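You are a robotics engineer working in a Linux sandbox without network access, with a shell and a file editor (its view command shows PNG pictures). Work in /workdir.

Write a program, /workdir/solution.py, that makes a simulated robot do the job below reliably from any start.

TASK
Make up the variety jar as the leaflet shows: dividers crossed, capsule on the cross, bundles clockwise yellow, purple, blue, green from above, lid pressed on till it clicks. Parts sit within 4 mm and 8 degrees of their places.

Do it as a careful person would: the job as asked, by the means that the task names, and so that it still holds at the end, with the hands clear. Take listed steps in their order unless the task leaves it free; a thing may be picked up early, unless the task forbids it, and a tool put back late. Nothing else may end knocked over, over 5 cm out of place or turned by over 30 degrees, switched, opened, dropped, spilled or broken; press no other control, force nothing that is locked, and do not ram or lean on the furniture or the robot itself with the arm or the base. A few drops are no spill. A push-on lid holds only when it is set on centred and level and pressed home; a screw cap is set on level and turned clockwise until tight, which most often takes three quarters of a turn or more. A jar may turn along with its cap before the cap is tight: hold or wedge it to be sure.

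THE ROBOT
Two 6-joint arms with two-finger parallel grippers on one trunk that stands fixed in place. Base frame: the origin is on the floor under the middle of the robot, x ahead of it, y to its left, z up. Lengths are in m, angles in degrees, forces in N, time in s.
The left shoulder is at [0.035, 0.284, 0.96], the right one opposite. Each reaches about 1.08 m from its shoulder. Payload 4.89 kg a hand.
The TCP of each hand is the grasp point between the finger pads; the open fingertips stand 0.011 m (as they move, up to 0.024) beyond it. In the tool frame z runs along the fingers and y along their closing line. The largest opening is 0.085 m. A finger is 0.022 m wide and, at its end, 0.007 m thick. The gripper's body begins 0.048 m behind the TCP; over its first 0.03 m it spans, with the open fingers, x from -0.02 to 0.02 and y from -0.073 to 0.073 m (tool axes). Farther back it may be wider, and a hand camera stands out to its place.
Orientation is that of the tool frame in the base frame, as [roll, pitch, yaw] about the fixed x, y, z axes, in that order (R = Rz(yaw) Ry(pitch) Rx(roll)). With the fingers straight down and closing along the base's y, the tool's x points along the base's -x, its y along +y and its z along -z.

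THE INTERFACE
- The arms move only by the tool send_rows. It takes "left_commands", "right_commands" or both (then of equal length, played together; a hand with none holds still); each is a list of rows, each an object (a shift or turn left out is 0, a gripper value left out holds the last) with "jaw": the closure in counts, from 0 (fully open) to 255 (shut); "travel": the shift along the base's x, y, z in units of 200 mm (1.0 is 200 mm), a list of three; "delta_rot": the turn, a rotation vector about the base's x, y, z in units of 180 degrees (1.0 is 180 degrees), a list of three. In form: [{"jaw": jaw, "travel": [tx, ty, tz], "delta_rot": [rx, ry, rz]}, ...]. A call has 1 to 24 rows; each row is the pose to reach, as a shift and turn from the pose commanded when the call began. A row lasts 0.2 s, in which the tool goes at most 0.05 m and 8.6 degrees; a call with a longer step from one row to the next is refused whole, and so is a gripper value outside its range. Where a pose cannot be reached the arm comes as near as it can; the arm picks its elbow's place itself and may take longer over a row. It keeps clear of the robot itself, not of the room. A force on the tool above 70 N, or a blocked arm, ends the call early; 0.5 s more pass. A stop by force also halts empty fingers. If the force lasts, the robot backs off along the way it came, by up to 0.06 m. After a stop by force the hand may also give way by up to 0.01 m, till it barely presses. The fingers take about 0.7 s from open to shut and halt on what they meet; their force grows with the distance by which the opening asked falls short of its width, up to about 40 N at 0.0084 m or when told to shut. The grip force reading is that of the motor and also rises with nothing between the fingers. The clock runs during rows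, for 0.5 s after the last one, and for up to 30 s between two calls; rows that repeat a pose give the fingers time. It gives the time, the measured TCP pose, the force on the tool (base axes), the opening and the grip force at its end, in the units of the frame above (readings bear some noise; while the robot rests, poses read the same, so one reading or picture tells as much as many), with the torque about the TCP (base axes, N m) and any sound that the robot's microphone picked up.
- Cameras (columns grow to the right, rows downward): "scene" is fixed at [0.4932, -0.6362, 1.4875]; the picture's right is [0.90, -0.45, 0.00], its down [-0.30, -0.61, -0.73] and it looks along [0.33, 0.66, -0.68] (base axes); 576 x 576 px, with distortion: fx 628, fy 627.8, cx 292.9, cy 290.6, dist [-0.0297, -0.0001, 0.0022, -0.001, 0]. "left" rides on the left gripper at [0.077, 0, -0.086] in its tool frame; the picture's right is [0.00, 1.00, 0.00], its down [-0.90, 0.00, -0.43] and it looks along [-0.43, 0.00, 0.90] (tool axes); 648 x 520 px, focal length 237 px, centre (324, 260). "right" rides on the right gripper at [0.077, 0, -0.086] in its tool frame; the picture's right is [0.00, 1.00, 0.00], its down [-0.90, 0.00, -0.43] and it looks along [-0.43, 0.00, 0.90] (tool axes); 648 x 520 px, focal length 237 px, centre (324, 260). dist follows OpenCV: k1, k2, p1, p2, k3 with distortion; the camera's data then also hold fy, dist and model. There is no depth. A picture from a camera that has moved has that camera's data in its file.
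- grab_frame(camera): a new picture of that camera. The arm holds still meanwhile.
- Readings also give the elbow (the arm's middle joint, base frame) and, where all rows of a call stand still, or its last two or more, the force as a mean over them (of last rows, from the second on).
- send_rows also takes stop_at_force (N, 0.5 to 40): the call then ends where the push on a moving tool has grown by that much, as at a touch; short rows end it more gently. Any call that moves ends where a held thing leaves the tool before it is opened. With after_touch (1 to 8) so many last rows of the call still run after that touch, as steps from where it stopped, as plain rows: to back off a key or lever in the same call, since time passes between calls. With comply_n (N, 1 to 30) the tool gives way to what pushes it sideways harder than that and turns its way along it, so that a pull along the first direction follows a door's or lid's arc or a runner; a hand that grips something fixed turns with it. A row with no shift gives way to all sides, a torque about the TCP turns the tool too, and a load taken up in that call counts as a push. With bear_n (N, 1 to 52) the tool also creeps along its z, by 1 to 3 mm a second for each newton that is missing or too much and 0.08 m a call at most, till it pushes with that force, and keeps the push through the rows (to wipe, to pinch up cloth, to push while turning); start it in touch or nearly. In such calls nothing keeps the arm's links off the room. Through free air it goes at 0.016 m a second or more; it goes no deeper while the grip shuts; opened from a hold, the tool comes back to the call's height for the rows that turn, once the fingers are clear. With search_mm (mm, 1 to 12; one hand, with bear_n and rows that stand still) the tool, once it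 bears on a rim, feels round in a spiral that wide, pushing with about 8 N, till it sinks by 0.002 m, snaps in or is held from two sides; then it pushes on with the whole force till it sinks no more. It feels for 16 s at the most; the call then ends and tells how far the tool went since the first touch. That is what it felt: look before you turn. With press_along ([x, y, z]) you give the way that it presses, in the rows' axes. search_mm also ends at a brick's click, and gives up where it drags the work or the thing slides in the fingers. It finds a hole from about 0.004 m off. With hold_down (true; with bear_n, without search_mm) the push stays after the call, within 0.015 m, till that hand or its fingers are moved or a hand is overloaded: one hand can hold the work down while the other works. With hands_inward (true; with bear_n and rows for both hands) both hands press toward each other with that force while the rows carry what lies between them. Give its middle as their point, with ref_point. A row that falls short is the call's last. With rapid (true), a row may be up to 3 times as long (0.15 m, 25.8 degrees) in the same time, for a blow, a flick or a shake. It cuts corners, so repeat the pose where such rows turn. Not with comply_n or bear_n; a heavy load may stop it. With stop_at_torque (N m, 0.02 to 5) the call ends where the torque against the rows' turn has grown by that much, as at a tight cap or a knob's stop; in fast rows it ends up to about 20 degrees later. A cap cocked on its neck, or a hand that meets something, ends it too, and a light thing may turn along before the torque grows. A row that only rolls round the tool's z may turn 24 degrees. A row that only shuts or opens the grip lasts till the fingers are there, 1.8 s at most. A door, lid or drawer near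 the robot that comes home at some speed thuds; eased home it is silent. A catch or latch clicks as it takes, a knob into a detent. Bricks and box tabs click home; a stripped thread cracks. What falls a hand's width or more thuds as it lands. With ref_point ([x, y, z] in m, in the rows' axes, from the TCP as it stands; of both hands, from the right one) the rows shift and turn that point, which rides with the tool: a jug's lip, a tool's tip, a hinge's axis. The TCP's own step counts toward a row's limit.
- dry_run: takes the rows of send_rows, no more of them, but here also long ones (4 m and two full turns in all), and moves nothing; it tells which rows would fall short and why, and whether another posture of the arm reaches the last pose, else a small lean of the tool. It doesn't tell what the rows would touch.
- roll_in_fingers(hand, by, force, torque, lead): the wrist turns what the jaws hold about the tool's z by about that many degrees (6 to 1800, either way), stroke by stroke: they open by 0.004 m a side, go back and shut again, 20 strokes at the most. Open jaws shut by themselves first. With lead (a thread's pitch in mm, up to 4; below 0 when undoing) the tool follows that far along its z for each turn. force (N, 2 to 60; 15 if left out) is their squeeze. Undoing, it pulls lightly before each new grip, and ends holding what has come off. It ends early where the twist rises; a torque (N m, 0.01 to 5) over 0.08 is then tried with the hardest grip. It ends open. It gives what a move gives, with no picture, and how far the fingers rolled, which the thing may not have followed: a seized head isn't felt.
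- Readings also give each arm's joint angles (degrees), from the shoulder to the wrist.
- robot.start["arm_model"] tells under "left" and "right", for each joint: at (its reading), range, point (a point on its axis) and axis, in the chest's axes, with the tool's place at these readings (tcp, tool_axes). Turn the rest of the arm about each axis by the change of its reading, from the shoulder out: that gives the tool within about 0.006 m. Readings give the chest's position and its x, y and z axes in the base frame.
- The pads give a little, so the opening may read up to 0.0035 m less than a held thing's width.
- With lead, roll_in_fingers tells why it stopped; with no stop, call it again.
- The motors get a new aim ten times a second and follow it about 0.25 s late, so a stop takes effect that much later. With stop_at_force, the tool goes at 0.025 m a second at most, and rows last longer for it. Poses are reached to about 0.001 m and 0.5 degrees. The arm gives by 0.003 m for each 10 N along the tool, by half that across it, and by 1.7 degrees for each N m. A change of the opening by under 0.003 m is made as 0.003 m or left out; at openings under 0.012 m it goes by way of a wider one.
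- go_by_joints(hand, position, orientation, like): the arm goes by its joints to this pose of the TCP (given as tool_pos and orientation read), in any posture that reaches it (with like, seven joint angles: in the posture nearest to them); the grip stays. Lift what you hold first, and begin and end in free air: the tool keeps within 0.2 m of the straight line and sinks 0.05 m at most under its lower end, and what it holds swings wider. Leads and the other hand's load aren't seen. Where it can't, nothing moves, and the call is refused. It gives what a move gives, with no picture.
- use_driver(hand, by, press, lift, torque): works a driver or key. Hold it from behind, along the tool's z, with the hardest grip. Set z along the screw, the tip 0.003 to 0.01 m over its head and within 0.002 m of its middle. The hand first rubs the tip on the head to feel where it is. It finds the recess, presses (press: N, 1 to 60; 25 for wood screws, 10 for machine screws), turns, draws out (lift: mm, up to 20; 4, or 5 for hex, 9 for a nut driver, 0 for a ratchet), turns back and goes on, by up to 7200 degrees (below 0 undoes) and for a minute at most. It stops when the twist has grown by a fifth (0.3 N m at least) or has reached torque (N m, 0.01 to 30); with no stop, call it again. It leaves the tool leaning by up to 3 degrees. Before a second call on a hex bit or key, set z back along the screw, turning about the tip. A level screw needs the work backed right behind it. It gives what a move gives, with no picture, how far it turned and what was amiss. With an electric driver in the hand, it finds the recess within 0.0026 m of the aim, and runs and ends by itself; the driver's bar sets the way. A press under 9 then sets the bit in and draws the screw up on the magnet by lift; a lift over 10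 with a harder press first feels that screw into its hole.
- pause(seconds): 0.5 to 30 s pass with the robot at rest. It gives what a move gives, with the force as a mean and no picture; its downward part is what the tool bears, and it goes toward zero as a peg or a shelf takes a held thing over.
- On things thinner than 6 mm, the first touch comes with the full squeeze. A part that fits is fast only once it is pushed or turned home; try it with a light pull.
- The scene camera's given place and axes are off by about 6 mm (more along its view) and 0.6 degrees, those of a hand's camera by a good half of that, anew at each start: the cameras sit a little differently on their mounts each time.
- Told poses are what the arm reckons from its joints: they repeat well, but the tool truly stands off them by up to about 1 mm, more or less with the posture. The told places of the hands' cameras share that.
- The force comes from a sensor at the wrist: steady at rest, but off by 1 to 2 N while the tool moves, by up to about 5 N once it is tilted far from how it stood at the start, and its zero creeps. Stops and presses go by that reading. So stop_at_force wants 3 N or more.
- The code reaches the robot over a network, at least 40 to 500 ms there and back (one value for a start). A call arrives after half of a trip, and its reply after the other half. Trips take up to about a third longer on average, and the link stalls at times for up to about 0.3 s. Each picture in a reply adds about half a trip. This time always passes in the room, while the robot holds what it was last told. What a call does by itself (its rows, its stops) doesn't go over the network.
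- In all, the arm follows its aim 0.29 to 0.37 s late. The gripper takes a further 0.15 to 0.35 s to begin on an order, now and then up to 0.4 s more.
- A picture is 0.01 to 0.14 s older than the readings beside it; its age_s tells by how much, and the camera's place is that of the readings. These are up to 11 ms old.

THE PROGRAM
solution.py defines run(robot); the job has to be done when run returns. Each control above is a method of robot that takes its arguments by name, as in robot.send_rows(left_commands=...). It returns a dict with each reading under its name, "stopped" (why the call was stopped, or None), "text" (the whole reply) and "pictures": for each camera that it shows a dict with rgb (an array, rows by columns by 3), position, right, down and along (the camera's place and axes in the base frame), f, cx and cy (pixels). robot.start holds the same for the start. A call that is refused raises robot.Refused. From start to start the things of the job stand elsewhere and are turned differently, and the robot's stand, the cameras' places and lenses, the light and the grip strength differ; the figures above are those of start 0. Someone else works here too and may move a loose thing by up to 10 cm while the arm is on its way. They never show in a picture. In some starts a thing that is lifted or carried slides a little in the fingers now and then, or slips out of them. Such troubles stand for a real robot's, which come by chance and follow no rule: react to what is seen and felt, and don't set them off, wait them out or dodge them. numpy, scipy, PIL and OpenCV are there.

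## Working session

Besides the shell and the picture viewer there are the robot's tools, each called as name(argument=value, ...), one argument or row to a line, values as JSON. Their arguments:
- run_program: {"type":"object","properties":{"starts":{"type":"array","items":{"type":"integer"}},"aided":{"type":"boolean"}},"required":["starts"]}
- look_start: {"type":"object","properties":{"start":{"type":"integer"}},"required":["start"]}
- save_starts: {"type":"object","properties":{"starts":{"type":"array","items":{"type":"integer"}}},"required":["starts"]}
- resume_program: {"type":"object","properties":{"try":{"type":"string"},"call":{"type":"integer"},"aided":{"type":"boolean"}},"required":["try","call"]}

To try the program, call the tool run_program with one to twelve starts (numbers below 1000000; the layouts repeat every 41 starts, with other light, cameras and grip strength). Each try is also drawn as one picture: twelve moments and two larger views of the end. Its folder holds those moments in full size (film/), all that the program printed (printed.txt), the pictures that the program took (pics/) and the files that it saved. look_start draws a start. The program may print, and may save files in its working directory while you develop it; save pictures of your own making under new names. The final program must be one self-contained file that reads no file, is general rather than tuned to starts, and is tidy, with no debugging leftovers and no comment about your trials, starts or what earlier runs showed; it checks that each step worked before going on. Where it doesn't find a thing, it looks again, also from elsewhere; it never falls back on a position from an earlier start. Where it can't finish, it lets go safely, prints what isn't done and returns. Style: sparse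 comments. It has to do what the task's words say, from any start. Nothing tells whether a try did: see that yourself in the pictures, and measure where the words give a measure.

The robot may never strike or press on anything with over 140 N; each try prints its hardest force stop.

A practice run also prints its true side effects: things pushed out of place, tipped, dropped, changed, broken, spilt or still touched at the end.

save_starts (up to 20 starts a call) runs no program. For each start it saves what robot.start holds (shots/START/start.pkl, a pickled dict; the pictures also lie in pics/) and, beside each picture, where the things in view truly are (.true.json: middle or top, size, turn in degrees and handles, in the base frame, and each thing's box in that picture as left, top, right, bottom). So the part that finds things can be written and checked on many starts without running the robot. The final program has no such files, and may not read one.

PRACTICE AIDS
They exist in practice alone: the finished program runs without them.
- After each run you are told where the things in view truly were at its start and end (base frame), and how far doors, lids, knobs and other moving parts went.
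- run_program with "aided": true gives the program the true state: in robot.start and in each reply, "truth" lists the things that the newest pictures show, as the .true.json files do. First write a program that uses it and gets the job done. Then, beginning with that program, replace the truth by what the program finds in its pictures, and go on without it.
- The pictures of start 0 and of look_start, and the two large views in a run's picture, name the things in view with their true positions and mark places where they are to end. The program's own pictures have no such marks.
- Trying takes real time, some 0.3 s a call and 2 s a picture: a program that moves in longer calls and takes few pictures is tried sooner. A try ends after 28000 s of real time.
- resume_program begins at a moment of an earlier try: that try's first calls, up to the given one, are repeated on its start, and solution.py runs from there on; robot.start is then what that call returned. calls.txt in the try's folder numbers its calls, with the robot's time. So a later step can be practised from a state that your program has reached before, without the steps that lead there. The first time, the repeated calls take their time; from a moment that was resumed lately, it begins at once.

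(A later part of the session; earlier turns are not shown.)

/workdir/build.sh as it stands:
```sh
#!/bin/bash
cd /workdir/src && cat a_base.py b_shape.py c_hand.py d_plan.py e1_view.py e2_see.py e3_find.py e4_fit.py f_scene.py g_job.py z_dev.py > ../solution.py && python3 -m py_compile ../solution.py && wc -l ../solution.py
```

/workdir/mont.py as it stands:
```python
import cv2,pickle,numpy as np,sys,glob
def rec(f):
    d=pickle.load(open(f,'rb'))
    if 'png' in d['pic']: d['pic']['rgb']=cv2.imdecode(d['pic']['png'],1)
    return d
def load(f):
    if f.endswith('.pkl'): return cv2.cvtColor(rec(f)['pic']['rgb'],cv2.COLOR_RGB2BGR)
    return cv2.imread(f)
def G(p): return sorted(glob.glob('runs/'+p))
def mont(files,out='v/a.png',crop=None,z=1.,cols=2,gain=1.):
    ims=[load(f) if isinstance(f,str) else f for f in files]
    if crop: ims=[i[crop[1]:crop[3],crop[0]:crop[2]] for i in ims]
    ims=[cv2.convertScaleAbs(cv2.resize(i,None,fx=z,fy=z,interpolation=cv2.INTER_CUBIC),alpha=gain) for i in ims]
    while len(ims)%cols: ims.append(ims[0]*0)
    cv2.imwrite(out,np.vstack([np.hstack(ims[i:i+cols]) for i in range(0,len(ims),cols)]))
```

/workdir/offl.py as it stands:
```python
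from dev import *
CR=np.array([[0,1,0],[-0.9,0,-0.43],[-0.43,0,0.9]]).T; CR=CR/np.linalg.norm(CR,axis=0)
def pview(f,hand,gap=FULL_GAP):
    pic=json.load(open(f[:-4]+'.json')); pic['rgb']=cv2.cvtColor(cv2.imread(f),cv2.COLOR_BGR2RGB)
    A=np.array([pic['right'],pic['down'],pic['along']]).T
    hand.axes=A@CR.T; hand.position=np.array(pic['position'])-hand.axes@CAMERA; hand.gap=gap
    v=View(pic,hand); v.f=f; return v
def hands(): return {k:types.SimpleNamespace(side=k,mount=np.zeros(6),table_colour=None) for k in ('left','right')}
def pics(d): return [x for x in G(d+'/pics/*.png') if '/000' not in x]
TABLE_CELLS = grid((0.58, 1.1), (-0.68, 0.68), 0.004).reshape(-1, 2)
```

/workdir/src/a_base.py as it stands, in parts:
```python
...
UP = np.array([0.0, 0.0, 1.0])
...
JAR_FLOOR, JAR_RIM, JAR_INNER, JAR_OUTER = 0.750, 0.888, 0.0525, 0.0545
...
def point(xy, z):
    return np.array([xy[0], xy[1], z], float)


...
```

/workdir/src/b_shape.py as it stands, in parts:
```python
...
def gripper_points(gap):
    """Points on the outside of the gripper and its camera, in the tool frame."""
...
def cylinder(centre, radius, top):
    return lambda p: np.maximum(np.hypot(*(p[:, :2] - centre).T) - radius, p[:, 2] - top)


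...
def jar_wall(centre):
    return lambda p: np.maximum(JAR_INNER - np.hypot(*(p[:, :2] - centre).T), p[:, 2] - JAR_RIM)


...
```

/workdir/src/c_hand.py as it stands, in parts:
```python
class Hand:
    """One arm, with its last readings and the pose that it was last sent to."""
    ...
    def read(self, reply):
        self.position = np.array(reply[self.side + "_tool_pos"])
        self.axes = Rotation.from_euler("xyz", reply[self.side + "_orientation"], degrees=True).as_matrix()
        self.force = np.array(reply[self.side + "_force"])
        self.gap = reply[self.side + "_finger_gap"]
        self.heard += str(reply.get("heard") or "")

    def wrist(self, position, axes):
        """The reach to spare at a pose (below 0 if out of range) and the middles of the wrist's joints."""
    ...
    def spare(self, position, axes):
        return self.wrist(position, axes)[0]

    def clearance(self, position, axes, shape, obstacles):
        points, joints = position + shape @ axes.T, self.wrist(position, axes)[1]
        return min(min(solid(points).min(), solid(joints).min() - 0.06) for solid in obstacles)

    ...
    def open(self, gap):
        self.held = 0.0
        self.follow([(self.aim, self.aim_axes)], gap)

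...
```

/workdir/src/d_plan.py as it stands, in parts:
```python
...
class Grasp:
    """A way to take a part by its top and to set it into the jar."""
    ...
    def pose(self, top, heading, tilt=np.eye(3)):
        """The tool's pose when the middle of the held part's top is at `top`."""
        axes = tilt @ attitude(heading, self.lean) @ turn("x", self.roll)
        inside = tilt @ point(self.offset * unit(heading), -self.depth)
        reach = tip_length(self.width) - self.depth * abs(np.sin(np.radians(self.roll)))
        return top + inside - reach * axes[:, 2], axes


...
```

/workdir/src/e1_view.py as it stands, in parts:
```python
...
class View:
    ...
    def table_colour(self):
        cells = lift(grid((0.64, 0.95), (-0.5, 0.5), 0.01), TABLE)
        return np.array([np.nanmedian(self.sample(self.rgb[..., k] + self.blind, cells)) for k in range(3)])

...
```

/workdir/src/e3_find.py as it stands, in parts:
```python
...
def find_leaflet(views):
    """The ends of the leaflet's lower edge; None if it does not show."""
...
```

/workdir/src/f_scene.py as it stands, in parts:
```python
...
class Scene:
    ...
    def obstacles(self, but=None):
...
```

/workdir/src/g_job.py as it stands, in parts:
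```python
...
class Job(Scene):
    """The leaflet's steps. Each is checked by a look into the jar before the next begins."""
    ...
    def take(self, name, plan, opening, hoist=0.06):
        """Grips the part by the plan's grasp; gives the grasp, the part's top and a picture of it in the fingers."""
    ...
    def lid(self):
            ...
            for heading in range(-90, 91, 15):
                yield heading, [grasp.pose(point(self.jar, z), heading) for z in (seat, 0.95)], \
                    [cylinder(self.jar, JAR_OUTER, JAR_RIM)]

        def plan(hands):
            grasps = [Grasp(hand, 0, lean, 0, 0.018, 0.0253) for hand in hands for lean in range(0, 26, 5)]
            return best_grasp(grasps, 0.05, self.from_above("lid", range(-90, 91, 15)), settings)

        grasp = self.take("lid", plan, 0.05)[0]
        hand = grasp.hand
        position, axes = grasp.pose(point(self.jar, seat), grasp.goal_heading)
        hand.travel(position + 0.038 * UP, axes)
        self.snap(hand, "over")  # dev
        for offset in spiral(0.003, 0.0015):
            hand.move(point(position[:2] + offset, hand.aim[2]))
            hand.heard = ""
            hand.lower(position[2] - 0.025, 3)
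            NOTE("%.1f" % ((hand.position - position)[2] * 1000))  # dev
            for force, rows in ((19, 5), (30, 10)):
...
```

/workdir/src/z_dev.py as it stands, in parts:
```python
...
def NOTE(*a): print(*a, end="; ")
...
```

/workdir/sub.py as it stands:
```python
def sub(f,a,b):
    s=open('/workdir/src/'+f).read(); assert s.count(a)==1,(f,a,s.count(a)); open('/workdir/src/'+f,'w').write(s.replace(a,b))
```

run_program(
  starts=[172,178,179,180,181,182,184,185,186,187,188,189],
)

```text
start 172: the program ran to its end; ended at 554 s after 244 calls; force stops 0; side effects: none; picture: runs/084_start172/film.png
truly, at the start (base frame, m): slotted divider middle [0.774, 0.302, 0.798], turned -88.0 degrees; slotted divider middle [0.834, 0.305, 0.798], turned -88.0 degrees; drying capsule middle [0.702, -0.038, 0.752], turned -155.0 degrees; small bundle middle [0.75, -0.27, 0.799], turned -98.0 degrees; small bundle middle [0.651, -0.191, 0.799], turned -86.0 degrees; small bundle middle [0.661, -0.28, 0.799], turned -74.0 degrees; small bundle middle [0.74, -0.18, 0.799], turned -62.0 degrees; knobbed copper lid middle [0.668, 0.331, 0.757], turned 90.0 degrees; variety jar middle [0.775, 0.08, 0.817], turned -90.0 degrees; divider stand middle [0.804, 0.304, 0.755], turned -88.0 degrees; bundle tray middle [0.701, -0.23, 0.748], turned -83.0 degrees
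truly, at the end (base frame, m): slotted divider middle [0.775, 0.08, 0.8], turned 90.0 degrees; slotted divider middle [0.775, 0.08, 0.8], turned -1.0 degrees; small bundle middle [0.753, 0.102, 0.805], turned -76.0 degrees; small bundle middle [0.753, 0.058, 0.805], turned -84.0 degrees; small bundle middle [0.797, 0.058, 0.805], turned -79.0 degrees; knobbed copper lid middle [0.776, 0.08, 0.894], turned 85.0 degrees

start 178: the program ran to its end; ended at 485 s after 233 calls; force stops 0; side effects: none; picture: runs/084_start178/film.png
truly, at the start (base frame, m): slotted divider middle [0.825, 0.218, 0.798], turned -114.0 degrees; slotted divider middle [0.88, 0.194, 0.798], turned -114.0 degrees; drying capsule middle [0.735, 0.057, 0.752], turned 149.0 degrees; small bundle middle [0.796, -0.379, 0.799], turned -119.0 degrees; small bundle middle [0.731, -0.27, 0.799], turned -107.0 degrees; small bundle middle [0.709, -0.357, 0.799], turned -95.0 degrees; small bundle middle [0.818, -0.292, 0.799], turned -83.0 degrees; knobbed copper lid middle [0.804, 0.395, 0.757], turned -125.0 degrees; bundle tray middle [0.764, -0.325, 0.748], turned -104.0 degrees; divider stand middle [0.852, 0.206, 0.755], turned -114.0 degrees; variety jar middle [0.825, -0.02, 0.817], turned -90.0 degrees
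truly, at the end (base frame, m): slotted divider middle [0.826, -0.019, 0.8], turned -90.0 degrees; slotted divider middle [0.826, -0.019, 0.8], turned -180.0 degrees; small bundle middle [0.804, 0.003, 0.805], turned -125.0 degrees; small bundle middle [0.804, -0.042, 0.805], turned -99.0 degrees; small bundle middle [0.848, -0.042, 0.805], turned -83.0 degrees; knobbed copper lid middle [0.826, -0.02, 0.894], turned -125.0 degrees

start 179: the program ran to its end; ended at 580 s after 272 calls; force stops 0; side effects: none; picture: runs/084_start179/film.png
truly, at the start (base frame, m): slotted divider middle [0.861, 0.347, 0.798], turned -107.0 degrees; slotted divider middle [0.918, 0.33, 0.798], turned -107.0 degrees; drying capsule middle [0.79, 0.291, 0.752], turned -118.0 degrees; small bundle middle [0.859, -0.254, 0.799], turned -108.0 degrees; small bundle middle [0.773, -0.159, 0.799], turned -96.0 degrees; small bundle middle [0.769, -0.249, 0.799], turned -84.0 degrees; small bundle middle [0.863, -0.164, 0.799], turned -72.0 degrees; knobbed copper lid middle [0.827, 0.658, 0.757], turned 15.0 degrees; bundle tray middle [0.816, -0.207, 0.748], turned -93.0 degrees
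truly, at the end (base frame, m): slotted divider middle [0.776, 0.13, 0.8], turned -90.0 degrees; slotted divider middle [0.776, 0.13, 0.8], turned 179.0 degrees; small bundle middle [0.754, 0.151, 0.805], turned -75.0 degrees; small bundle middle [0.754, 0.108, 0.805], turned -61.0 degrees; small bundle middle [0.799, 0.107, 0.805], turned -62.0 degrees; knobbed copper lid middle [0.776, 0.13, 0.894], turned 17.0 degrees
lid: it has moved

start 180: the program ran to its end; ended at 551 s after 238 calls; force stops 0; side effects: none; picture: runs/084_start180/film.png
truly, at the start (base frame, m): slotted divider middle [0.719, 0.214, 0.798], turned -68.0 degrees; slotted divider middle [0.775, 0.236, 0.798], turned -68.0 degrees; drying capsule middle [0.711, 0.066, 0.752], turned 142.0 degrees; small bundle middle [0.829, -0.332, 0.799], turned -102.0 degrees; small bundle middle [0.735, -0.247, 0.799], turned -90.0 degrees; small bundle middle [0.739, -0.337, 0.799], turned -78.0 degrees; small bundle middle [0.825, -0.243, 0.799], turned -66.0 degrees; knobbed copper lid middle [0.775, 0.549, 0.757], turned -171.0 degrees; divider stand middle [0.747, 0.225, 0.755], turned -68.0 degrees; bundle tray middle [0.782, -0.29, 0.748], turned -87.0 degrees; variety jar middle [0.825, 0.08, 0.817], turned -90.0 degrees
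truly, at the end (base frame, m): slotted divider middle [0.826, 0.08, 0.8], turned 90.0 degrees; slotted divider middle [0.826, 0.08, 0.8], turned 0.0 degrees; small bundle middle [0.803, 0.101, 0.805], turned -85.0 degrees; small bundle middle [0.804, 0.057, 0.805], turned -90.0 degrees; small bundle middle [0.847, 0.057, 0.805], turned -50.0 degrees; knobbed copper lid middle [0.825, 0.08, 0.894], turned -171.0 degrees

start 181: the program ran to its end; ended at 538 s after 235 calls; force stops 0; side effects: none; picture: runs/084_start181/film.png
truly, at the start (base frame, m): slotted divider middle [0.778, 0.075, 0.798], turned -92.0 degrees; slotted divider middle [0.837, 0.073, 0.798], turned -92.0 degrees; drying capsule middle [0.787, 0.348, 0.752], turned -66.0 degrees; small bundle middle [0.842, -0.439, 0.799], turned -102.0 degrees; small bundle middle [0.748, -0.354, 0.799], turned -90.0 degrees; small bundle middle [0.752, -0.444, 0.799], turned -78.0 degrees; small bundle middle [0.838, -0.349, 0.799], turned -66.0 degrees; knobbed copper lid middle [0.674, 0.243, 0.757], turned 177.0 degrees; variety jar middle [0.775, -0.07, 0.817], turned -90.0 degrees
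truly, at the end (base frame, m): slotted divider middle [0.775, -0.069, 0.8], turned -90.0 degrees; slotted divider middle [0.775, -0.069, 0.8], turned -180.0 degrees; small bundle middle [0.753, -0.046, 0.805], turned -100.0 degrees; small bundle middle [0.753, -0.091, 0.805], turned -90.0 degrees; small bundle middle [0.797, -0.091, 0.805], turned -80.0 degrees; knobbed copper lid middle [0.775, -0.069, 0.894], turned 177.0 degrees

start 182: the program ran to its end; ended at 479 s after 234 calls; force stops 0; side effects: none; picture: runs/084_start182/film.png
truly, at the start (base frame, m): slotted divider middle [0.832, 0.222, 0.798], turned -52.0 degrees; slotted divider middle [0.879, 0.258, 0.798], turned -52.0 degrees; drying capsule middle [0.689, 0.141, 0.752], turned 50.0 degrees; small bundle middle [0.869, -0.319, 0.799], turned -105.0 degrees; small bundle middle [0.778, -0.23, 0.799], turned -93.0 degrees; small bundle middle [0.779, -0.32, 0.799], turned -81.0 degrees; small bundle middle [0.868, -0.229, 0.799], turned -69.0 degrees; knobbed copper lid middle [0.903, 0.538, 0.757], turned -112.0 degrees; bundle tray middle [0.824, -0.275, 0.748], turned -90.0 degrees
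truly, at the end (base frame, m): slotted divider middle [0.825, 0.08, 0.8], turned 90.0 degrees; slotted divider middle [0.825, 0.079, 0.8], turned 0.0 degrees; small bundle middle [0.802, 0.101, 0.805], turned -98.0 degrees; small bundle middle [0.803, 0.057, 0.805], turned -94.0 degrees; small bundle middle [0.847, 0.056, 0.805], turned -46.0 degrees; small bundle middle [0.847, 0.102, 0.805], turned -39.0 degrees; knobbed copper lid middle [0.824, 0.079, 0.894], turned -112.0 degrees

start 184: the program ran to its end; ended at 635 s after 255 calls; force stops 0; side effects: none; picture: runs/084_start184/film.png
truly, at the start (base frame, m): slotted divider middle [0.692, 0.345, 0.798], turned -69.0 degrees; slotted divider middle [0.747, 0.367, 0.798], turned -69.0 degrees; drying capsule middle [0.783, -0.043, 0.752], turned -61.0 degrees; small bundle middle [0.88, -0.238, 0.799], turned -67.0 degrees; small bundle middle [0.753, -0.223, 0.799], turned -55.0 degrees; small bundle middle [0.809, -0.293, 0.799], turned -43.0 degrees; small bundle middle [0.824, -0.167, 0.799], turned -31.0 degrees; knobbed copper lid middle [0.881, 0.478, 0.757], turned -116.0 degrees; variety jar middle [0.775, 0.08, 0.817], turned -90.0 degrees; divider stand middle [0.719, 0.356, 0.755], turned -69.0 degrees; bundle tray middle [0.817, -0.23, 0.748], turned -52.0 degrees
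truly, at the end (base frame, m): slotted divider middle [0.776, 0.081, 0.8], turned 90.0 degrees; slotted divider middle [0.775, 0.08, 0.8], turned 0.0 degrees; small bundle middle [0.754, 0.103, 0.805], turned -36.0 degrees; small bundle middle [0.753, 0.059, 0.805], turned -59.0 degrees; small bundle middle [0.798, 0.059, 0.805], turned -41.0 degrees; small bundle middle [0.798, 0.104, 0.805], turned -38.0 degrees; knobbed copper lid middle [0.775, 0.081, 0.894], turned -116.0 degrees
capsule: it has moved

start 185: the program ran to its end; ended at 552 s after 250 calls; force stops 0; side effects: none; picture: runs/084_start185/film.png
truly, at the start (base frame, m): slotted divider middle [0.733, 0.323, 0.798], turned -118.0 degrees; slotted divider middle [0.786, 0.295, 0.798], turned -118.0 degrees; drying capsule middle [0.951, 0.11, 0.752], turned 59.0 degrees; small bundle middle [0.88, -0.321, 0.799], turned -96.0 degrees; small bundle middle [0.778, -0.246, 0.799], turned -84.0 degrees; small bundle middle [0.791, -0.335, 0.799], turned -72.0 degrees; small bundle middle [0.867, -0.232, 0.799], turned -60.0 degrees; knobbed copper lid middle [0.899, 0.578, 0.757], turned 137.0 degrees; divider stand middle [0.759, 0.309, 0.755], turned -118.0 degrees; variety jar middle [0.825, 0.08, 0.817], turned -90.0 degrees; bundle tray middle [0.829, -0.283, 0.748], turned -81.0 degrees
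truly, at the end (base frame, m): slotted divider middle [0.825, 0.081, 0.8], turned -90.0 degrees; slotted divider middle [0.825, 0.081, 0.8], turned 179.0 degrees; small bundle middle [0.803, 0.103, 0.805], turned -72.0 degrees; small bundle middle [0.803, 0.058, 0.805], turned -68.0 degrees; small bundle middle [0.848, 0.061, 0.805], turned -45.0 degrees; knobbed copper lid middle [0.825, 0.081, 0.894], turned 137.0 degrees

start 186: the program ran to its end; ended at 481 s after 235 calls; force stops 0; side effects: none; picture: runs/084_start186/film.png
truly, at the start (base frame, m): slotted divider middle [0.785, 0.274, 0.798], turned -105.0 degrees; slotted divider middle [0.843, 0.259, 0.798], turned -105.0 degrees; drying capsule middle [0.972, 0.146, 0.752], turned 91.0 degrees; small bundle middle [0.906, -0.418, 0.799], turned -89.0 degrees; small bundle middle [0.795, -0.356, 0.799], turned -77.0 degrees; small bundle middle [0.82, -0.443, 0.799], turned -65.0 degrees; small bundle middle [0.881, -0.331, 0.799], turned -53.0 degrees; knobbed copper lid middle [0.87, 0.465, 0.757], turned 159.0 degrees; divider stand middle [0.814, 0.267, 0.755], turned -105.0 degrees; bundle tray middle [0.85, -0.387, 0.748], turned -74.0 degrees
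truly, at the end (base frame, m): slotted divider middle [0.827, -0.02, 0.8], turned -90.0 degrees; slotted divider middle [0.827, -0.02, 0.8], turned 180.0 degrees; small bundle middle [0.805, 0.003, 0.805], turned -89.0 degrees; small bundle middle [0.805, -0.042, 0.805], turned -81.0 degrees; small bundle middle [0.849, -0.043, 0.805], turned -47.0 degrees; small bundle middle [0.849, 0.002, 0.805], turned -29.0 degrees; knobbed copper lid middle [0.826, -0.02, 0.894], turned 159.0 degrees

start 187: the program ran to its end; ended at 547 s after 252 calls; force stops 0; side effects: none; picture: runs/084_start187/film.png
truly, at the start (base frame, m): slotted divider middle [0.784, 0.393, 0.798], turned -99.0 degrees; slotted divider middle [0.843, 0.384, 0.798], turned -99.0 degrees; drying capsule middle [0.788, -0.005, 0.752], turned -43.0 degrees; small bundle middle [0.907, -0.326, 0.799], turned -115.0 degrees; small bundle middle [0.834, -0.222, 0.799], turned -103.0 degrees; small bundle middle [0.818, -0.31, 0.799], turned -91.0 degrees; small bundle middle [0.923, -0.237, 0.799], turned -79.0 degrees; knobbed copper lid middle [0.663, 0.377, 0.757], turned 14.0 degrees; divider stand middle [0.813, 0.388, 0.755], turned -99.0 degrees; variety jar middle [0.775, 0.08, 0.817], turned -90.0 degrees; bundle tray middle [0.87, -0.274, 0.748], turned -100.0 degrees
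truly, at the end (base frame, m): slotted divider middle [0.775, 0.08, 0.8], turned -90.0 degrees; slotted divider middle [0.775, 0.08, 0.8], turned 180.0 degrees; small bundle middle [0.753, 0.101, 0.805], turned -101.0 degrees; small bundle middle [0.752, 0.058, 0.805], turned -99.0 degrees; small bundle middle [0.796, 0.057, 0.805], turned -91.0 degrees; knobbed copper lid middle [0.775, 0.079, 0.894], turned 14.0 degrees

start 188: the program ran to its end; ended at 529 s after 237 calls; force stops 0; side effects: none; picture: runs/084_start188/film.png
truly, at the start (base frame, m): slotted divider middle [0.712, 0.238, 0.798], turned -103.0 degrees; slotted divider middle [0.771, 0.225, 0.798], turned -103.0 degrees; drying capsule middle [0.722, -0.149, 0.752], turned -57.0 degrees; small bundle middle [0.923, -0.402, 0.799], turned -73.0 degrees; small bundle middle [0.798, -0.375, 0.799], turned -61.0 degrees; small bundle middle [0.847, -0.451, 0.799], turned -49.0 degrees; small bundle middle [0.874, -0.326, 0.799], turned -37.0 degrees; knobbed copper lid middle [0.929, 0.481, 0.757], turned 44.0 degrees; divider stand middle [0.742, 0.231, 0.755], turned -103.0 degrees; variety jar middle [0.775, -0.02, 0.817], turned -90.0 degrees; bundle tray middle [0.861, -0.389, 0.748], turned -58.0 degrees
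truly, at the end (base frame, m): slotted divider middle [0.777, -0.019, 0.8], turned -90.0 degrees; slotted divider middle [0.777, -0.019, 0.8], turned -180.0 degrees; small bundle middle [0.755, 0.003, 0.805], turned -75.0 degrees; small bundle middle [0.755, -0.042, 0.805], turned -54.0 degrees; small bundle middle [0.799, -0.041, 0.805], turned -51.0 degrees; knobbed copper lid middle [0.776, -0.02, 0.894], turned 44.0 degrees

start 189: the program ran to its end; ended at 628 s after 248 calls; force stops 0; side effects: none; picture: runs/084_start189/film.png
truly, at the start (base frame, m): slotted divider middle [0.789, 0.222, 0.798], turned -85.0 degrees; slotted divider middle [0.848, 0.227, 0.798], turned -85.0 degrees; drying capsule middle [0.847, 0.485, 0.752], turned 54.0 degrees; small bundle middle [0.767, -0.198, 0.799], turned -110.0 degrees; small bundle middle [0.685, -0.101, 0.799], turned -98.0 degrees; small bundle middle [0.678, -0.191, 0.799], turned -86.0 degrees; small bundle middle [0.775, -0.109, 0.799], turned -74.0 degrees; knobbed copper lid middle [0.951, 0.451, 0.757], turned 18.0 degrees; divider stand middle [0.818, 0.224, 0.755], turned -85.0 degrees; bundle tray middle [0.726, -0.15, 0.748], turned -95.0 degrees; variety jar middle [0.775, 0.08, 0.817], turned -90.0 degrees
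truly, at the end (base frame, m): slotted divider middle [0.777, 0.08, 0.8], turned 90.0 degrees; slotted divider middle [0.777, 0.08, 0.8], turned -1.0 degrees; small bundle middle [0.754, 0.102, 0.805], turned -78.0 degrees; small bundle middle [0.755, 0.058, 0.805], turned -103.0 degrees; small bundle middle [0.799, 0.057, 0.805], turned -84.0 degrees; knobbed copper lid middle [0.777, 0.08, 0.894], turned 18.0 degrees
```

run_program(
  starts=[30,31,32,33,34,35,36,37,38,39,40],
)

```text
start 30: the program ran to its end; ended at 508 s after 258 calls; force stops 0; side effects: none; picture: runs/085_start30/film.png
truly, at the start (base frame, m): slotted divider middle [0.764, 0.305, 0.798], turned -108.0 degrees; slotted divider middle [0.821, 0.287, 0.798], turned -108.0 degrees; drying capsule middle [0.838, 0.029, 0.752], turned -118.0 degrees; small bundle middle [0.832, -0.214, 0.799], turned -132.0 degrees; small bundle middle [0.792, -0.093, 0.799], turned -120.0 degrees; small bundle middle [0.752, -0.174, 0.799], turned -108.0 degrees; small bundle middle [0.873, -0.134, 0.799], turned -96.0 degrees; knobbed copper lid middle [0.918, 0.491, 0.757], turned 62.0 degrees; variety jar middle [0.825, 0.13, 0.817], turned -90.0 degrees; divider stand middle [0.792, 0.296, 0.755], turned -108.0 degrees
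truly, at the end (base frame, m): slotted divider middle [0.825, 0.129, 0.8], turned -91.0 degrees; slotted divider middle [0.825, 0.129, 0.8], turned 180.0 degrees; small bundle middle [0.804, 0.15, 0.805], turned -102.0 degrees; small bundle middle [0.803, 0.109, 0.805], turned -125.0 degrees; small bundle middle [0.848, 0.107, 0.805], turned -100.0 degrees; knobbed copper lid middle [0.825, 0.13, 0.894], turned 62.0 degrees

start 31: the program ran to its end; ended at 647 s after 258 calls; force stops 0; side effects: none; picture: runs/085_start31/film.png
truly, at the start (base frame, m): slotted divider middle [0.834, 0.302, 0.798], turned -102.0 degrees; slotted divider middle [0.893, 0.29, 0.798], turned -102.0 degrees; drying capsule middle [0.69, 0.187, 0.752], turned -68.0 degrees; small bundle middle [0.878, -0.216, 0.799], turned -107.0 degrees; small bundle middle [0.791, -0.124, 0.799], turned -95.0 degrees; small bundle middle [0.789, -0.214, 0.799], turned -83.0 degrees; small bundle middle [0.881, -0.126, 0.799], turned -71.0 degrees; knobbed copper lid middle [0.868, 0.495, 0.757], turned 145.0 degrees; divider stand middle [0.864, 0.296, 0.755], turned -102.0 degrees; variety jar middle [0.825, 0.08, 0.817], turned -90.0 degrees; bundle tray middle [0.835, -0.17, 0.748], turned -92.0 degrees
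truly, at the end (base frame, m): slotted divider middle [0.827, 0.079, 0.8], turned -90.0 degrees; slotted divider middle [0.827, 0.079, 0.8], turned 180.0 degrees; small bundle middle [0.805, 0.1, 0.805], turned -92.0 degrees; small bundle middle [0.805, 0.055, 0.805], turned -98.0 degrees; small bundle middle [0.849, 0.058, 0.805], turned -29.0 degrees; knobbed copper lid middle [0.827, 0.079, 0.894], turned 145.0 degrees

start 32: the program ran to its end; ended at 472 s after 237 calls; force stops 0; side effects: none; picture: runs/085_start32/film.png
truly, at the start (base frame, m): slotted divider middle [0.679, 0.171, 0.798], turned -69.0 degrees; slotted divider middle [0.735, 0.193, 0.798], turned -69.0 degrees; drying capsule middle [0.934, 0.043, 0.752], turned -102.0 degrees; small bundle middle [0.878, -0.311, 0.799], turned -68.0 degrees; small bundle middle [0.752, -0.292, 0.799], turned -56.0 degrees; small bundle middle [0.806, -0.365, 0.799], turned -44.0 degrees; small bundle middle [0.825, -0.239, 0.799], turned -32.0 degrees; knobbed copper lid middle [0.958, 0.324, 0.757], turned 141.0 degrees; divider stand middle [0.707, 0.182, 0.755], turned -69.0 degrees; bundle tray middle [0.815, -0.302, 0.748], turned -53.0 degrees
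truly, at the end (base frame, m): slotted divider middle [0.775, -0.019, 0.8], turned 90.0 degrees; slotted divider middle [0.775, -0.019, 0.8], turned 0.0 degrees; small bundle middle [0.754, 0.005, 0.805], turned -68.0 degrees; small bundle middle [0.753, -0.04, 0.805], turned -57.0 degrees; small bundle middle [0.798, -0.041, 0.805], turned -44.0 degrees; knobbed copper lid middle [0.775, -0.02, 0.894], turned 140.0 degrees

start 33: the program ran to its end; ended at 483 s after 243 calls; force stops 0; side effects: none; picture: runs/085_start33/film.png
truly, at the start (base frame, m): slotted divider middle [0.924, 0.361, 0.798], turned -110.0 degrees; slotted divider middle [0.98, 0.34, 0.798], turned -110.0 degrees; drying capsule middle [0.864, 0.524, 0.752], turned -139.0 degrees; small bundle middle [0.795, -0.198, 0.799], turned -132.0 degrees; small bundle middle [0.756, -0.077, 0.799], turned -120.0 degrees; small bundle middle [0.715, -0.157, 0.799], turned -108.0 degrees; small bundle middle [0.836, -0.117, 0.799], turned -96.0 degrees; knobbed copper lid middle [0.729, 0.289, 0.757], turned -156.0 degrees; bundle tray middle [0.775, -0.137, 0.748], turned -117.0 degrees; variety jar middle [0.825, 0.13, 0.817], turned -90.0 degrees
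truly, at the end (base frame, m): slotted divider middle [0.827, 0.127, 0.8], turned -90.0 degrees; slotted divider middle [0.828, 0.127, 0.8], turned -180.0 degrees; small bundle middle [0.804, 0.149, 0.805], turned -115.0 degrees; small bundle middle [0.805, 0.105, 0.805], turned -125.0 degrees; small bundle middle [0.85, 0.106, 0.805], turned -98.0 degrees; knobbed copper lid middle [0.826, 0.128, 0.894], turned -154.0 degrees

start 34: the program ran to its end; ended at 495 s after 230 calls; force stops 0; side effects: none; picture: runs/085_start34/film.png
truly, at the start (base frame, m): slotted divider middle [0.717, 0.432, 0.798], turned -85.0 degrees; slotted divider middle [0.777, 0.437, 0.798], turned -85.0 degrees; drying capsule middle [0.667, 0.22, 0.752], turned 111.0 degrees; small bundle middle [0.776, -0.145, 0.799], turned -105.0 degrees; small bundle middle [0.686, -0.055, 0.799], turned -93.0 degrees; small bundle middle [0.686, -0.145, 0.799], turned -81.0 degrees; small bundle middle [0.776, -0.055, 0.799], turned -69.0 degrees; knobbed copper lid middle [0.992, 0.478, 0.757], turned 91.0 degrees; bundle tray middle [0.731, -0.1, 0.748], turned -90.0 degrees; divider stand middle [0.747, 0.435, 0.755], turned -85.0 degrees
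truly, at the end (base frame, m): slotted divider middle [0.776, 0.131, 0.8], turned 91.0 degrees; slotted divider middle [0.776, 0.131, 0.8], turned 0.0 degrees; small bundle middle [0.753, 0.154, 0.805], turned -96.0 degrees; small bundle middle [0.756, 0.108, 0.805], turned -96.0 degrees; small bundle middle [0.799, 0.11, 0.805], turned -110.0 degrees; knobbed copper lid middle [0.775, 0.131, 0.894], turned 91.0 degrees

start 35: the program ran to its end; ended at 627 s after 256 calls; force stops 0; side effects: none; picture: runs/085_start35/film.png
truly, at the start (base frame, m): slotted divider middle [0.787, 0.315, 0.798], turned -71.0 degrees; slotted divider middle [0.844, 0.334, 0.798], turned -71.0 degrees; drying capsule middle [0.785, -0.033, 0.752], turned -19.0 degrees; small bundle middle [0.916, -0.293, 0.799], turned -103.0 degrees; small bundle middle [0.822, -0.206, 0.799], turned -91.0 degrees; small bundle middle [0.826, -0.296, 0.799], turned -79.0 degrees; small bundle middle [0.912, -0.203, 0.799], turned -67.0 degrees; knobbed copper lid middle [0.689, 0.537, 0.757], turned -45.0 degrees; divider stand middle [0.816, 0.324, 0.755], turned -71.0 degrees; variety jar middle [0.775, 0.08, 0.817], turned -90.0 degrees; bundle tray middle [0.869, -0.25, 0.748], turned -88.0 degrees
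truly, at the end (base frame, m): slotted divider middle [0.777, 0.079, 0.8], turned 90.0 degrees; slotted divider middle [0.777, 0.079, 0.8], turned -1.0 degrees; small bundle middle [0.755, 0.101, 0.805], turned -70.0 degrees; small bundle middle [0.756, 0.057, 0.805], turned -91.0 degrees; small bundle middle [0.799, 0.058, 0.805], turned -79.0 degrees; knobbed copper lid middle [0.777, 0.08, 0.894], turned -45.0 degrees

start 36: the program ran to its end; ended at 558 s after 241 calls; force stops 0; side effects: none; picture: runs/085_start36/film.png
truly, at the start (base frame, m): slotted divider middle [0.745, 0.339, 0.798], turned -106.0 degrees; slotted divider middle [0.803, 0.322, 0.798], turned -106.0 degrees; drying capsule middle [0.955, 0.442, 0.752], turned 54.0 degrees; small bundle middle [0.748, -0.293, 0.799], turned -106.0 degrees; small bundle middle [0.659, -0.202, 0.799], turned -94.0 degrees; small bundle middle [0.658, -0.292, 0.799], turned -82.0 degrees; small bundle middle [0.749, -0.203, 0.799], turned -70.0 degrees; knobbed copper lid middle [0.76, 0.482, 0.757], turned -88.0 degrees; divider stand middle [0.774, 0.33, 0.755], turned -106.0 degrees; bundle tray middle [0.704, -0.248, 0.748], turned -91.0 degrees; variety jar middle [0.775, 0.08, 0.817], turned -90.0 degrees
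truly, at the end (base frame, m): slotted divider middle [0.777, 0.079, 0.8], turned -90.0 degrees; slotted divider middle [0.777, 0.079, 0.8], turned -180.0 degrees; small bundle middle [0.755, 0.101, 0.805], turned -70.0 degrees; small bundle middle [0.754, 0.057, 0.805], turned -96.0 degrees; small bundle middle [0.798, 0.057, 0.805], turned -77.0 degrees; knobbed copper lid middle [0.776, 0.079, 0.894], turned -88.0 degrees

start 37: the program ran to its end; ended at 633 s after 310 calls; force stops 0; side effects: none; picture: runs/085_start37/film.png
truly, at the start (base frame, m): slotted divider middle [0.816, 0.134, 0.798], turned -92.0 degrees; slotted divider middle [0.876, 0.132, 0.798], turned -92.0 degrees; drying capsule middle [0.75, 0.236, 0.752], turned -175.0 degrees; small bundle middle [0.854, -0.336, 0.799], turned -130.0 degrees; small bundle middle [0.81, -0.216, 0.799], turned -118.0 degrees; small bundle middle [0.772, -0.298, 0.799], turned -106.0 degrees; small bundle middle [0.891, -0.254, 0.799], turned -94.0 degrees; knobbed copper lid middle [1.046, 0.342, 0.757], turned -19.0 degrees; bundle tray middle [0.832, -0.276, 0.748], turned -115.0 degrees; variety jar middle [0.875, -0.02, 0.817], turned -90.0 degrees; divider stand middle [0.846, 0.133, 0.755], turned -92.0 degrees
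truly, at the end (base frame, m): slotted divider middle [0.873, -0.019, 0.8], turned -90.0 degrees; slotted divider middle [0.873, -0.019, 0.8], turned 0.0 degrees; drying capsule middle [0.873, -0.02, 0.854], turned -180.0 degrees; small bundle middle [0.851, 0.004, 0.805], turned -116.0 degrees; small bundle middle [0.852, -0.039, 0.805], turned -128.0 degrees; small bundle middle [0.896, -0.041, 0.805], turned -82.0 degrees; small bundle middle [0.896, 0.005, 0.805], turned -81.0 degrees; knobbed copper lid middle [1.046, 0.342, 0.757], turned -19.0 degrees
lid: no grasp reaches it
lid: no grasp reaches it
lid: no grasp reaches it
lid: no grasp reaches it
lid: no grasp reaches it
lid: no grasp reaches it
lid: no grasp reaches it
lid: no grasp reaches it
Stopped (too many attempts). Not done: lid

start 38: the program ran to its end; ended at 530 s after 245 calls; force stops 0; side effects: none; picture: runs/085_start38/film.png
truly, at the start (base frame, m): slotted divider middle [0.805, 0.321, 0.798], turned -95.0 degrees; slotted divider middle [0.865, 0.317, 0.798], turned -95.0 degrees; drying capsule middle [0.749, 0.252, 0.752], turned -171.0 degrees; small bundle middle [0.865, -0.326, 0.799], turned -144.0 degrees; small bundle middle [0.852, -0.2, 0.799], turned -132.0 degrees; small bundle middle [0.795, -0.269, 0.799], turned -120.0 degrees; small bundle middle [0.922, -0.257, 0.799], turned -108.0 degrees; knobbed copper lid middle [0.926, 0.541, 0.757], turned -94.0 degrees; divider stand middle [0.835, 0.319, 0.755], turned -95.0 degrees; variety jar middle [0.875, 0.08, 0.817], turned -90.0 degrees
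truly, at the end (base frame, m): slotted divider middle [0.876, 0.08, 0.8], turned -90.0 degrees; slotted divider middle [0.876, 0.08, 0.8], turned -176.0 degrees; small bundle middle [0.851, 0.101, 0.805], turned -120.0 degrees; small bundle middle [0.854, 0.058, 0.805], turned -100.0 degrees; small bundle middle [0.898, 0.057, 0.805], turned -131.0 degrees; knobbed copper lid middle [0.876, 0.08, 0.894], turned -94.0 degrees

start 39: the program ran to its end; ended at 533 s after 264 calls; force stops 0; side effects: none; picture: runs/085_start39/film.png
truly, at the start (base frame, m): slotted divider middle [0.774, 0.277, 0.798], turned -80.0 degrees; slotted divider middle [0.833, 0.287, 0.798], turned -80.0 degrees; drying capsule middle [0.802, 0.034, 0.752], turned 79.0 degrees; small bundle middle [0.855, -0.266, 0.799], turned -119.0 degrees; small bundle middle [0.79, -0.157, 0.799], turned -107.0 degrees; small bundle middle [0.768, -0.245, 0.799], turned -95.0 degrees; small bundle middle [0.877, -0.179, 0.799], turned -83.0 degrees; knobbed copper lid middle [0.953, 0.594, 0.757], turned -150.0 degrees; divider stand middle [0.804, 0.282, 0.755], turned -80.0 degrees; variety jar middle [0.775, 0.13, 0.817], turned -90.0 degrees; bundle tray middle [0.822, -0.212, 0.748], turned -104.0 degrees
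truly, at the end (base frame, m): slotted divider middle [0.776, 0.13, 0.8], turned 90.0 degrees; slotted divider middle [0.776, 0.13, 0.8], turned 0.0 degrees; drying capsule middle [0.776, 0.131, 0.854], turned 89.0 degrees; small bundle middle [0.754, 0.153, 0.805], turned -98.0 degrees; small bundle middle [0.753, 0.109, 0.805], turned -71.0 degrees; small bundle middle [0.799, 0.109, 0.805], turned -84.0 degrees; knobbed copper lid middle [0.776, 0.13, 0.894], turned -150.0 degrees
slot-down divider: it slipped out of the fingers
capsule: it has moved

start 40: the program ran to its end; ended at 498 s after 233 calls; force stops 0; side effects: none; picture: runs/085_start40/film.png
truly, at the start (base frame, m): slotted divider middle [0.742, 0.353, 0.798], turned -118.0 degrees; slotted divider middle [0.795, 0.325, 0.798], turned -118.0 degrees; drying capsule middle [0.798, 0.197, 0.752], turned 124.0 degrees; small bundle middle [0.768, -0.384, 0.799], turned -91.0 degrees; small bundle middle [0.659, -0.318, 0.799], turned -79.0 degrees; small bundle middle [0.68, -0.405, 0.799], turned -67.0 degrees; small bundle middle [0.746, -0.296, 0.799], turned -55.0 degrees; knobbed copper lid middle [0.696, 0.563, 0.757], turned -168.0 degrees; bundle tray middle [0.713, -0.351, 0.748], turned -76.0 degrees; divider stand middle [0.769, 0.339, 0.755], turned -118.0 degrees
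truly, at the end (base frame, m): slotted divider middle [0.776, 0.03, 0.8], turned -90.0 degrees; slotted divider middle [0.776, 0.03, 0.8], turned 180.0 degrees; small bundle middle [0.754, 0.052, 0.805], turned -92.0 degrees; small bundle middle [0.754, 0.009, 0.805], turned -77.0 degrees; small bundle middle [0.798, 0.009, 0.805], turned -67.0 degrees; small bundle middle [0.798, 0.052, 0.805], turned -37.0 degrees; knobbed copper lid middle [0.776, 0.031, 0.894], turned -168.0 degrees
```

```bash
cd /workdir && cp solution.py solution_v085.py && python3 - <<'E'
from offl import *
f=pics('085_start37'); print(len(f))
mont([f[0],f[1],'runs/085_start37/pics/000_scene.png'][:2],cols=2)
print([x[-13:] for x in f[-8:]])
E
grep -c . runs/085_start37/calls.txt; ls runs/085_start37/film
```

```text
97
['/333_left.png', '/335_left.png', '/339_left.png', '/341_left.png', '/343_left.png', '346_right.png', '348_right.png', '351_right.png']
310
00_0s.png
01_41s.png
02_70s.png
03_98s.png
04_130s.png
05_169s.png
06_210s.png
07_271s.png
08_338s.png
09_427s.png
10_534s.png
11_633s.png
```

View /workdir/v/a.png

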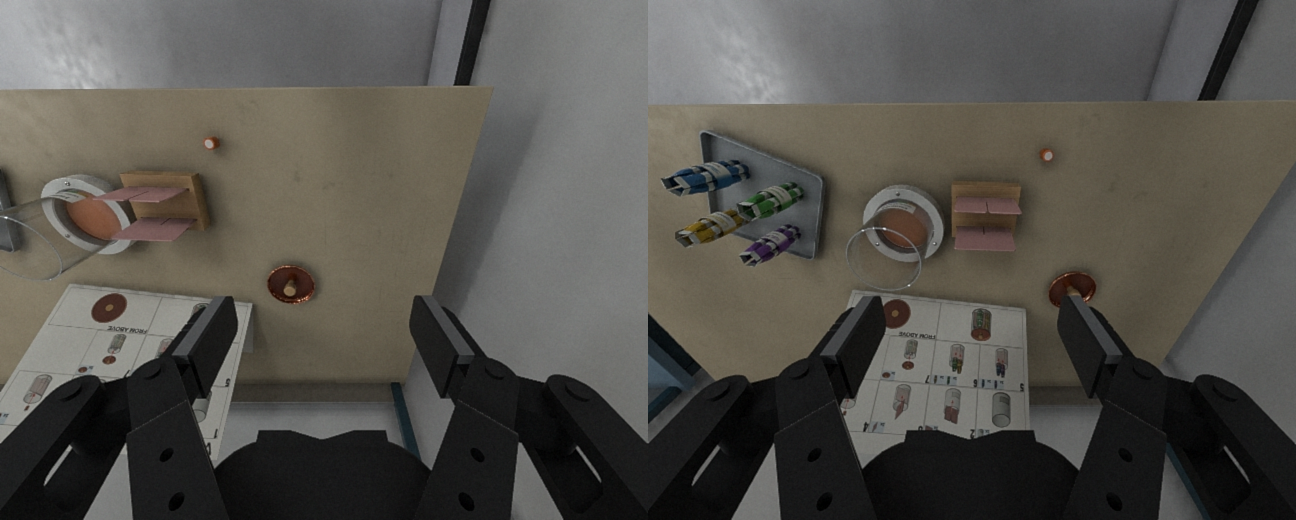

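```bash
cd /workdir && ls shots | head -3 && python3 - <<'E'
from dev import *
st=pickle.load(open(glob.glob('shots/*/start.pkl')[0],'rb'))
rob=types.SimpleNamespace(start=st); h=Hand(rob,'left')
print(h.base)
for name,top,depth,w in (('lid',0.774,0.018,0.0253),('bundle',0.854,0.018,0.0375)):
  for y in (0.0,0.342,0.55,0.68):
    row=[]
    for lean in range(0,56,5):
        g=Grasp(h,0,lean,0,depth,w); best=0
        for x in np.arange(0.8,1.25,0.005):
            if any(min(h.spare(*g.pose(np.array([x,y,top+z]),hd)) for z in (0,0.06))>0.006 for hd in range(-45,46,15)): best=x
        row.append('%d:%.3f'%(lean,best))
    print(name,y,*row)
E
```

```text
0
1
10
[0.06 0.42 0.96]
lid 0.0 0:0.865 5:0.895 10:0.920 15:0.945 20:0.970 25:0.990 30:1.010 35:1.025 40:1.040 45:1.050 50:1.055 55:1.060
lid 0.342 0:0.965 5:0.990 10:1.015 15:1.035 20:1.055 25:1.075 30:1.095 35:1.110 40:1.120 45:1.130 50:1.135 55:1.140
lid 0.55 0:0.960 5:0.985 10:1.010 15:1.030 20:1.050 25:1.070 30:1.090 35:1.105 40:1.115 45:1.125 50:1.130 55:1.135
lid 0.68 0:0.930 5:0.955 10:0.980 15:1.005 20:1.025 25:1.045 30:1.065 35:1.080 40:1.090 45:1.100 50:1.110 55:1.110
bundle 0.0 0:0.850 5:0.875 10:0.905 15:0.930 20:0.955 25:0.980 30:1.000 35:1.020 40:1.035 45:1.050 50:1.060 55:1.065
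bundle 0.342 0:0.950 5:0.975 10:1.000 15:1.025 20:1.045 25:1.065 30:1.085 35:1.105 40:1.120 45:1.130 50:1.140 55:1.150
bundle 0.55 0:0.945 5:0.970 10:0.995 15:1.015 20:1.040 25:1.060 30:1.080 35:1.100 40:1.115 45:1.125 50:1.135 55:1.145
bundle 0.68 0:0.915 5:0.940 10:0.965 15:0.990 20:1.015 25:1.035 30:1.055 35:1.075 40:1.090 45:1.105 50:1.115 55:1.120
```

```bash
cd /workdir && cat > t37.py <<'E'
from offl import *
exec(open('src/f_scene.py').read()); exec(open('src/g_job.py').read())
np.set_printoptions(precision=3,suppress=True)
f=pics('085_start37'); H=hands()
sv=[pview(x,H['left' if 'left' in x else 'right']) for x in f[:4]]
H['left'].table_colour=np.mean([v.table_colour() for v in sv[:2]],0); H['right'].table_colour=np.mean([v.table_colour() for v in sv[2:]],0)
L=find_leaflet(sv); print(L)
st=pickle.load(open(glob.glob('shots/*/start.pkl')[0],'rb'))
job=Job(types.SimpleNamespace(start=st)); job.jar=job.holder=np.array([0.874,-0.02]); job.leaflet=L; job.stand=(np.array([0.846,0.133]),-92); job.tops={'lid':np.array([1.046,0.342,0.774])}
h=job.hands[0]; sol=job.obstacles('lid')
for lean in range(15,50,5):
    g=Grasp(h,0,lean,0,0.018,0.0253); row=[]
    for hd in range(-60,61,15):
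        P=[g.pose(job.tops['lid']+z*UP,hd) for z in (0,0.06)]
        row.append('%d:%.0f/%.0f'%(hd,1000*min(h.spare(*p) for p in P),1000*h.clearance(*P[0],gripper_points(0.05),sol)))
    print(lean,*row)
g=Grasp(h,0,25,0,0.018,0.0253); p,R=g.pose(job.tops['lid'],0)
print([(round(s(p+gripper_points(0.05)@R.T).min(),3),round(s(h.wrist(p,R)[1]).min()-0.06,3)) for s in sol], h.wrist(p,R)[1])
E
python3 t37.py
```

```text
(array([ 1.057, -0.045]), array([1.103, 0.241]))
15 -60:-32/24 -45:-18/24 -30:-8/24 -15:-2/24 0:-2/24 15:-6/24 30:-14/24 45:-26/24 60:-42/24
20 -60:-20/23 -45:-2/23 -30:11/23 -15:19/23 0:19/23 15:14/23 30:3/23 45:-13/23 60:-33/23
25 -60:-9/22 -45:14/22 -30:30/22 -15:38/22 0:39/22 15:32/22 30:19/22 45:-1/22 60:-25/22
30 -60:2/21 -45:28/21 -30:46/21 -15:56/21 0:57/21 15:49/21 30:33/21 45:10/21 60:-18/21
35 -60:12/20 -45:41/20 -30:61/20 -15:71/20 0:72/20 15:62/20 30:45/20 45:20/20 60:-12/20
40 -60:20/19 -45:51/19 -30:72/19 -15:83/19 0:83/19 15:73/19 30:53/19 45:26/19 60:-8/19
45 -60:26/18 -45:58/18 -30:80/18 -15:92/18 0:92/18 15:81/18 30:59/18 45:30/18 60:-6/18
[(np.float64(0.022), np.float64(0.163)), (np.float64(0.259), np.float64(0.243)), (np.float64(0.239), np.float64(0.223)), (np.float64(0.062), np.float64(0.225)), (np.float64(0.085), np.float64(0.125))] [[0.934 0.342 0.997]
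 [0.843 0.336 0.955]
 [0.834 0.47  0.955]]
```

```bash
cd /workdir && python3 - <<'E'
from sub import sub
sub('g_job.py','''                yield heading, [grasp.pose(point(self.jar, z), heading) for z in (seat, 0.95)], \\
                    [cylinder(self.jar, JAR_OUTER, JAR_RIM)]
''','''                yield heading, [grasp.pose(point(self.jar, z), heading) for z in (seat, 0.95)], [jar_wall(self.jar)]
''')
sub('g_job.py','0.018, 0.0253) for hand in hands for lean in range(0, 26, 5)]','0.018, 0.0253) for hand in hands for lean in range(0, 41, 5)]')
sub('g_job.py','''        grasp = self.take("lid", plan, 0.05)[0]
''','''        grasp = self.take("lid", plan, 0.05)[0]
        NOTE("lidgrasp", grasp.hand.side, grasp.lean, grasp.heading, grasp.goal_heading)  # dev
''')
E
cat src/x_exp.py; grep -n grab runs/085_start37/calls.txt | sed -n 66,76p | tr '\n' ' '; python3 - <<'E'
from offl import *
f=pics('085_start37')
for k,x in enumerate(f[62:75],63): print(k,x[-13:],json.load(open(x[:-4]+'.json'))['position'])
E
```

```text
def mk(robot, side):
    if "arm_model" not in robot.start:
        robot.start["arm_model"] = {"left": {"point": [[0.06, 0.42, 0]]}, "right": {"point": [[0.06, -0.42, 0]]}}
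    return Hand(robot, side)
def tr(robot, cam="left", names=("slotted", "stand")):
    T = robot.grab_frame(camera=cam)["truth"]
    return [(t["name"][-4:], np.round(np.array(t["centre"]) * 1000).astype(int).tolist(), t["tilt"], t["yaw"]) for t in T if any(n in t["name"] for n in names)]

def revive(robot, d, placed, hand=None):
    """A Job as it stood in an earlier try."""
    import glob, pickle, types
    st = pickle.load(open("/workdir/shots/0/start.pkl", "rb"))
    robot.start.setdefault("arm_model", st["arm_model"])
    job = Job(robot)
    recs = [pickle.load(open(f, "rb")) for f in sorted(glob.glob(f"/workdir/runs/{d}/*.pkl"))]
    for r in recs:
        h = job.hands[r["side"] == "right"]
        if r["mount"].any(): h.mount = r["mount"]
        if r["tc"] is not None: h.table_colour = r["tc"]
    job.jar = job.holder = np.array([t for r in recs for t in r["truth"] if "variety" in t["name"]][0]["centre"][:2])
    job.placed = list(placed)
    return job

def bundles_in(job, hand):
    T = job.robot.grab_frame(camera=hand.side)["truth"]
    out = []
    for t in T:
        e = np.array(t["centre"][:2]) - job.jar0
        if "small bundle" in t["name"] and np.hypot(*e) < 0.05:
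            out.append((tuple(np.sign(e).astype(int).tolist()), np.round((e - 0.022 * np.sign(e)) * 1000).astype(int).tolist(), round(t["centre"][2] * 1000), t["tilt"]))
    return out
def four(robot, d):
    job = revive(robot, d, [FIRST, SECOND, "capsule"]); job.jar0 = job.jar.copy()
    job.survey()
    for c in QUARTERS:
        job.cur = QUARTERS[c]
        job.place(c, partial(job.bundle, c))
    print("\nEND", [b[1] for b in bundles_in(job, job.out[0])])
234:234 473.3 s grab_frame 237:237 481.4 s grab_frame 239:239 484.9 s grab_frame 241:241 487.5 s grab_frame 244:244 493.8 s grab_frame 246:246 497.2 s grab_frame 249:249 505.7 s grab_frame 251:251 510.0 s grab_frame 253:253 513.5 s grab_frame 256:256 520.6 s grab_frame 258:258 523.2 s grab_frame 63 /264_left.png [0.6146, 0.2996, 1.1874]
64 /266_left.png [0.6543, -0.031, 1.1869]
65 269_right.png [0.6155, -0.2981, 1.1869]
66 271_right.png [0.6544, 0.0317, 1.1858]
67 275_right.png [0.8623, -0.0226, 1.08]
68 277_right.png [0.7148, -0.5299, 1.1876]
69 279_right.png [0.725, -0.2284, 1.1871]
70 /282_left.png [0.7152, 0.5297, 1.1875]
71 /284_left.png [0.725, 0.231, 1.1874]
72 /288_left.png [0.8513, -0.0086, 1.0798]
73 /290_left.png [0.7053, 0.4193, 1.1874]
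74 /292_left.png [0.6847, 0.1121, 1.1875]
75 295_right.png [0.706, -0.419, 1.1869]
```

```bash
cd /workdir && ./build.sh
```

```text
1517 ../solution.py
```

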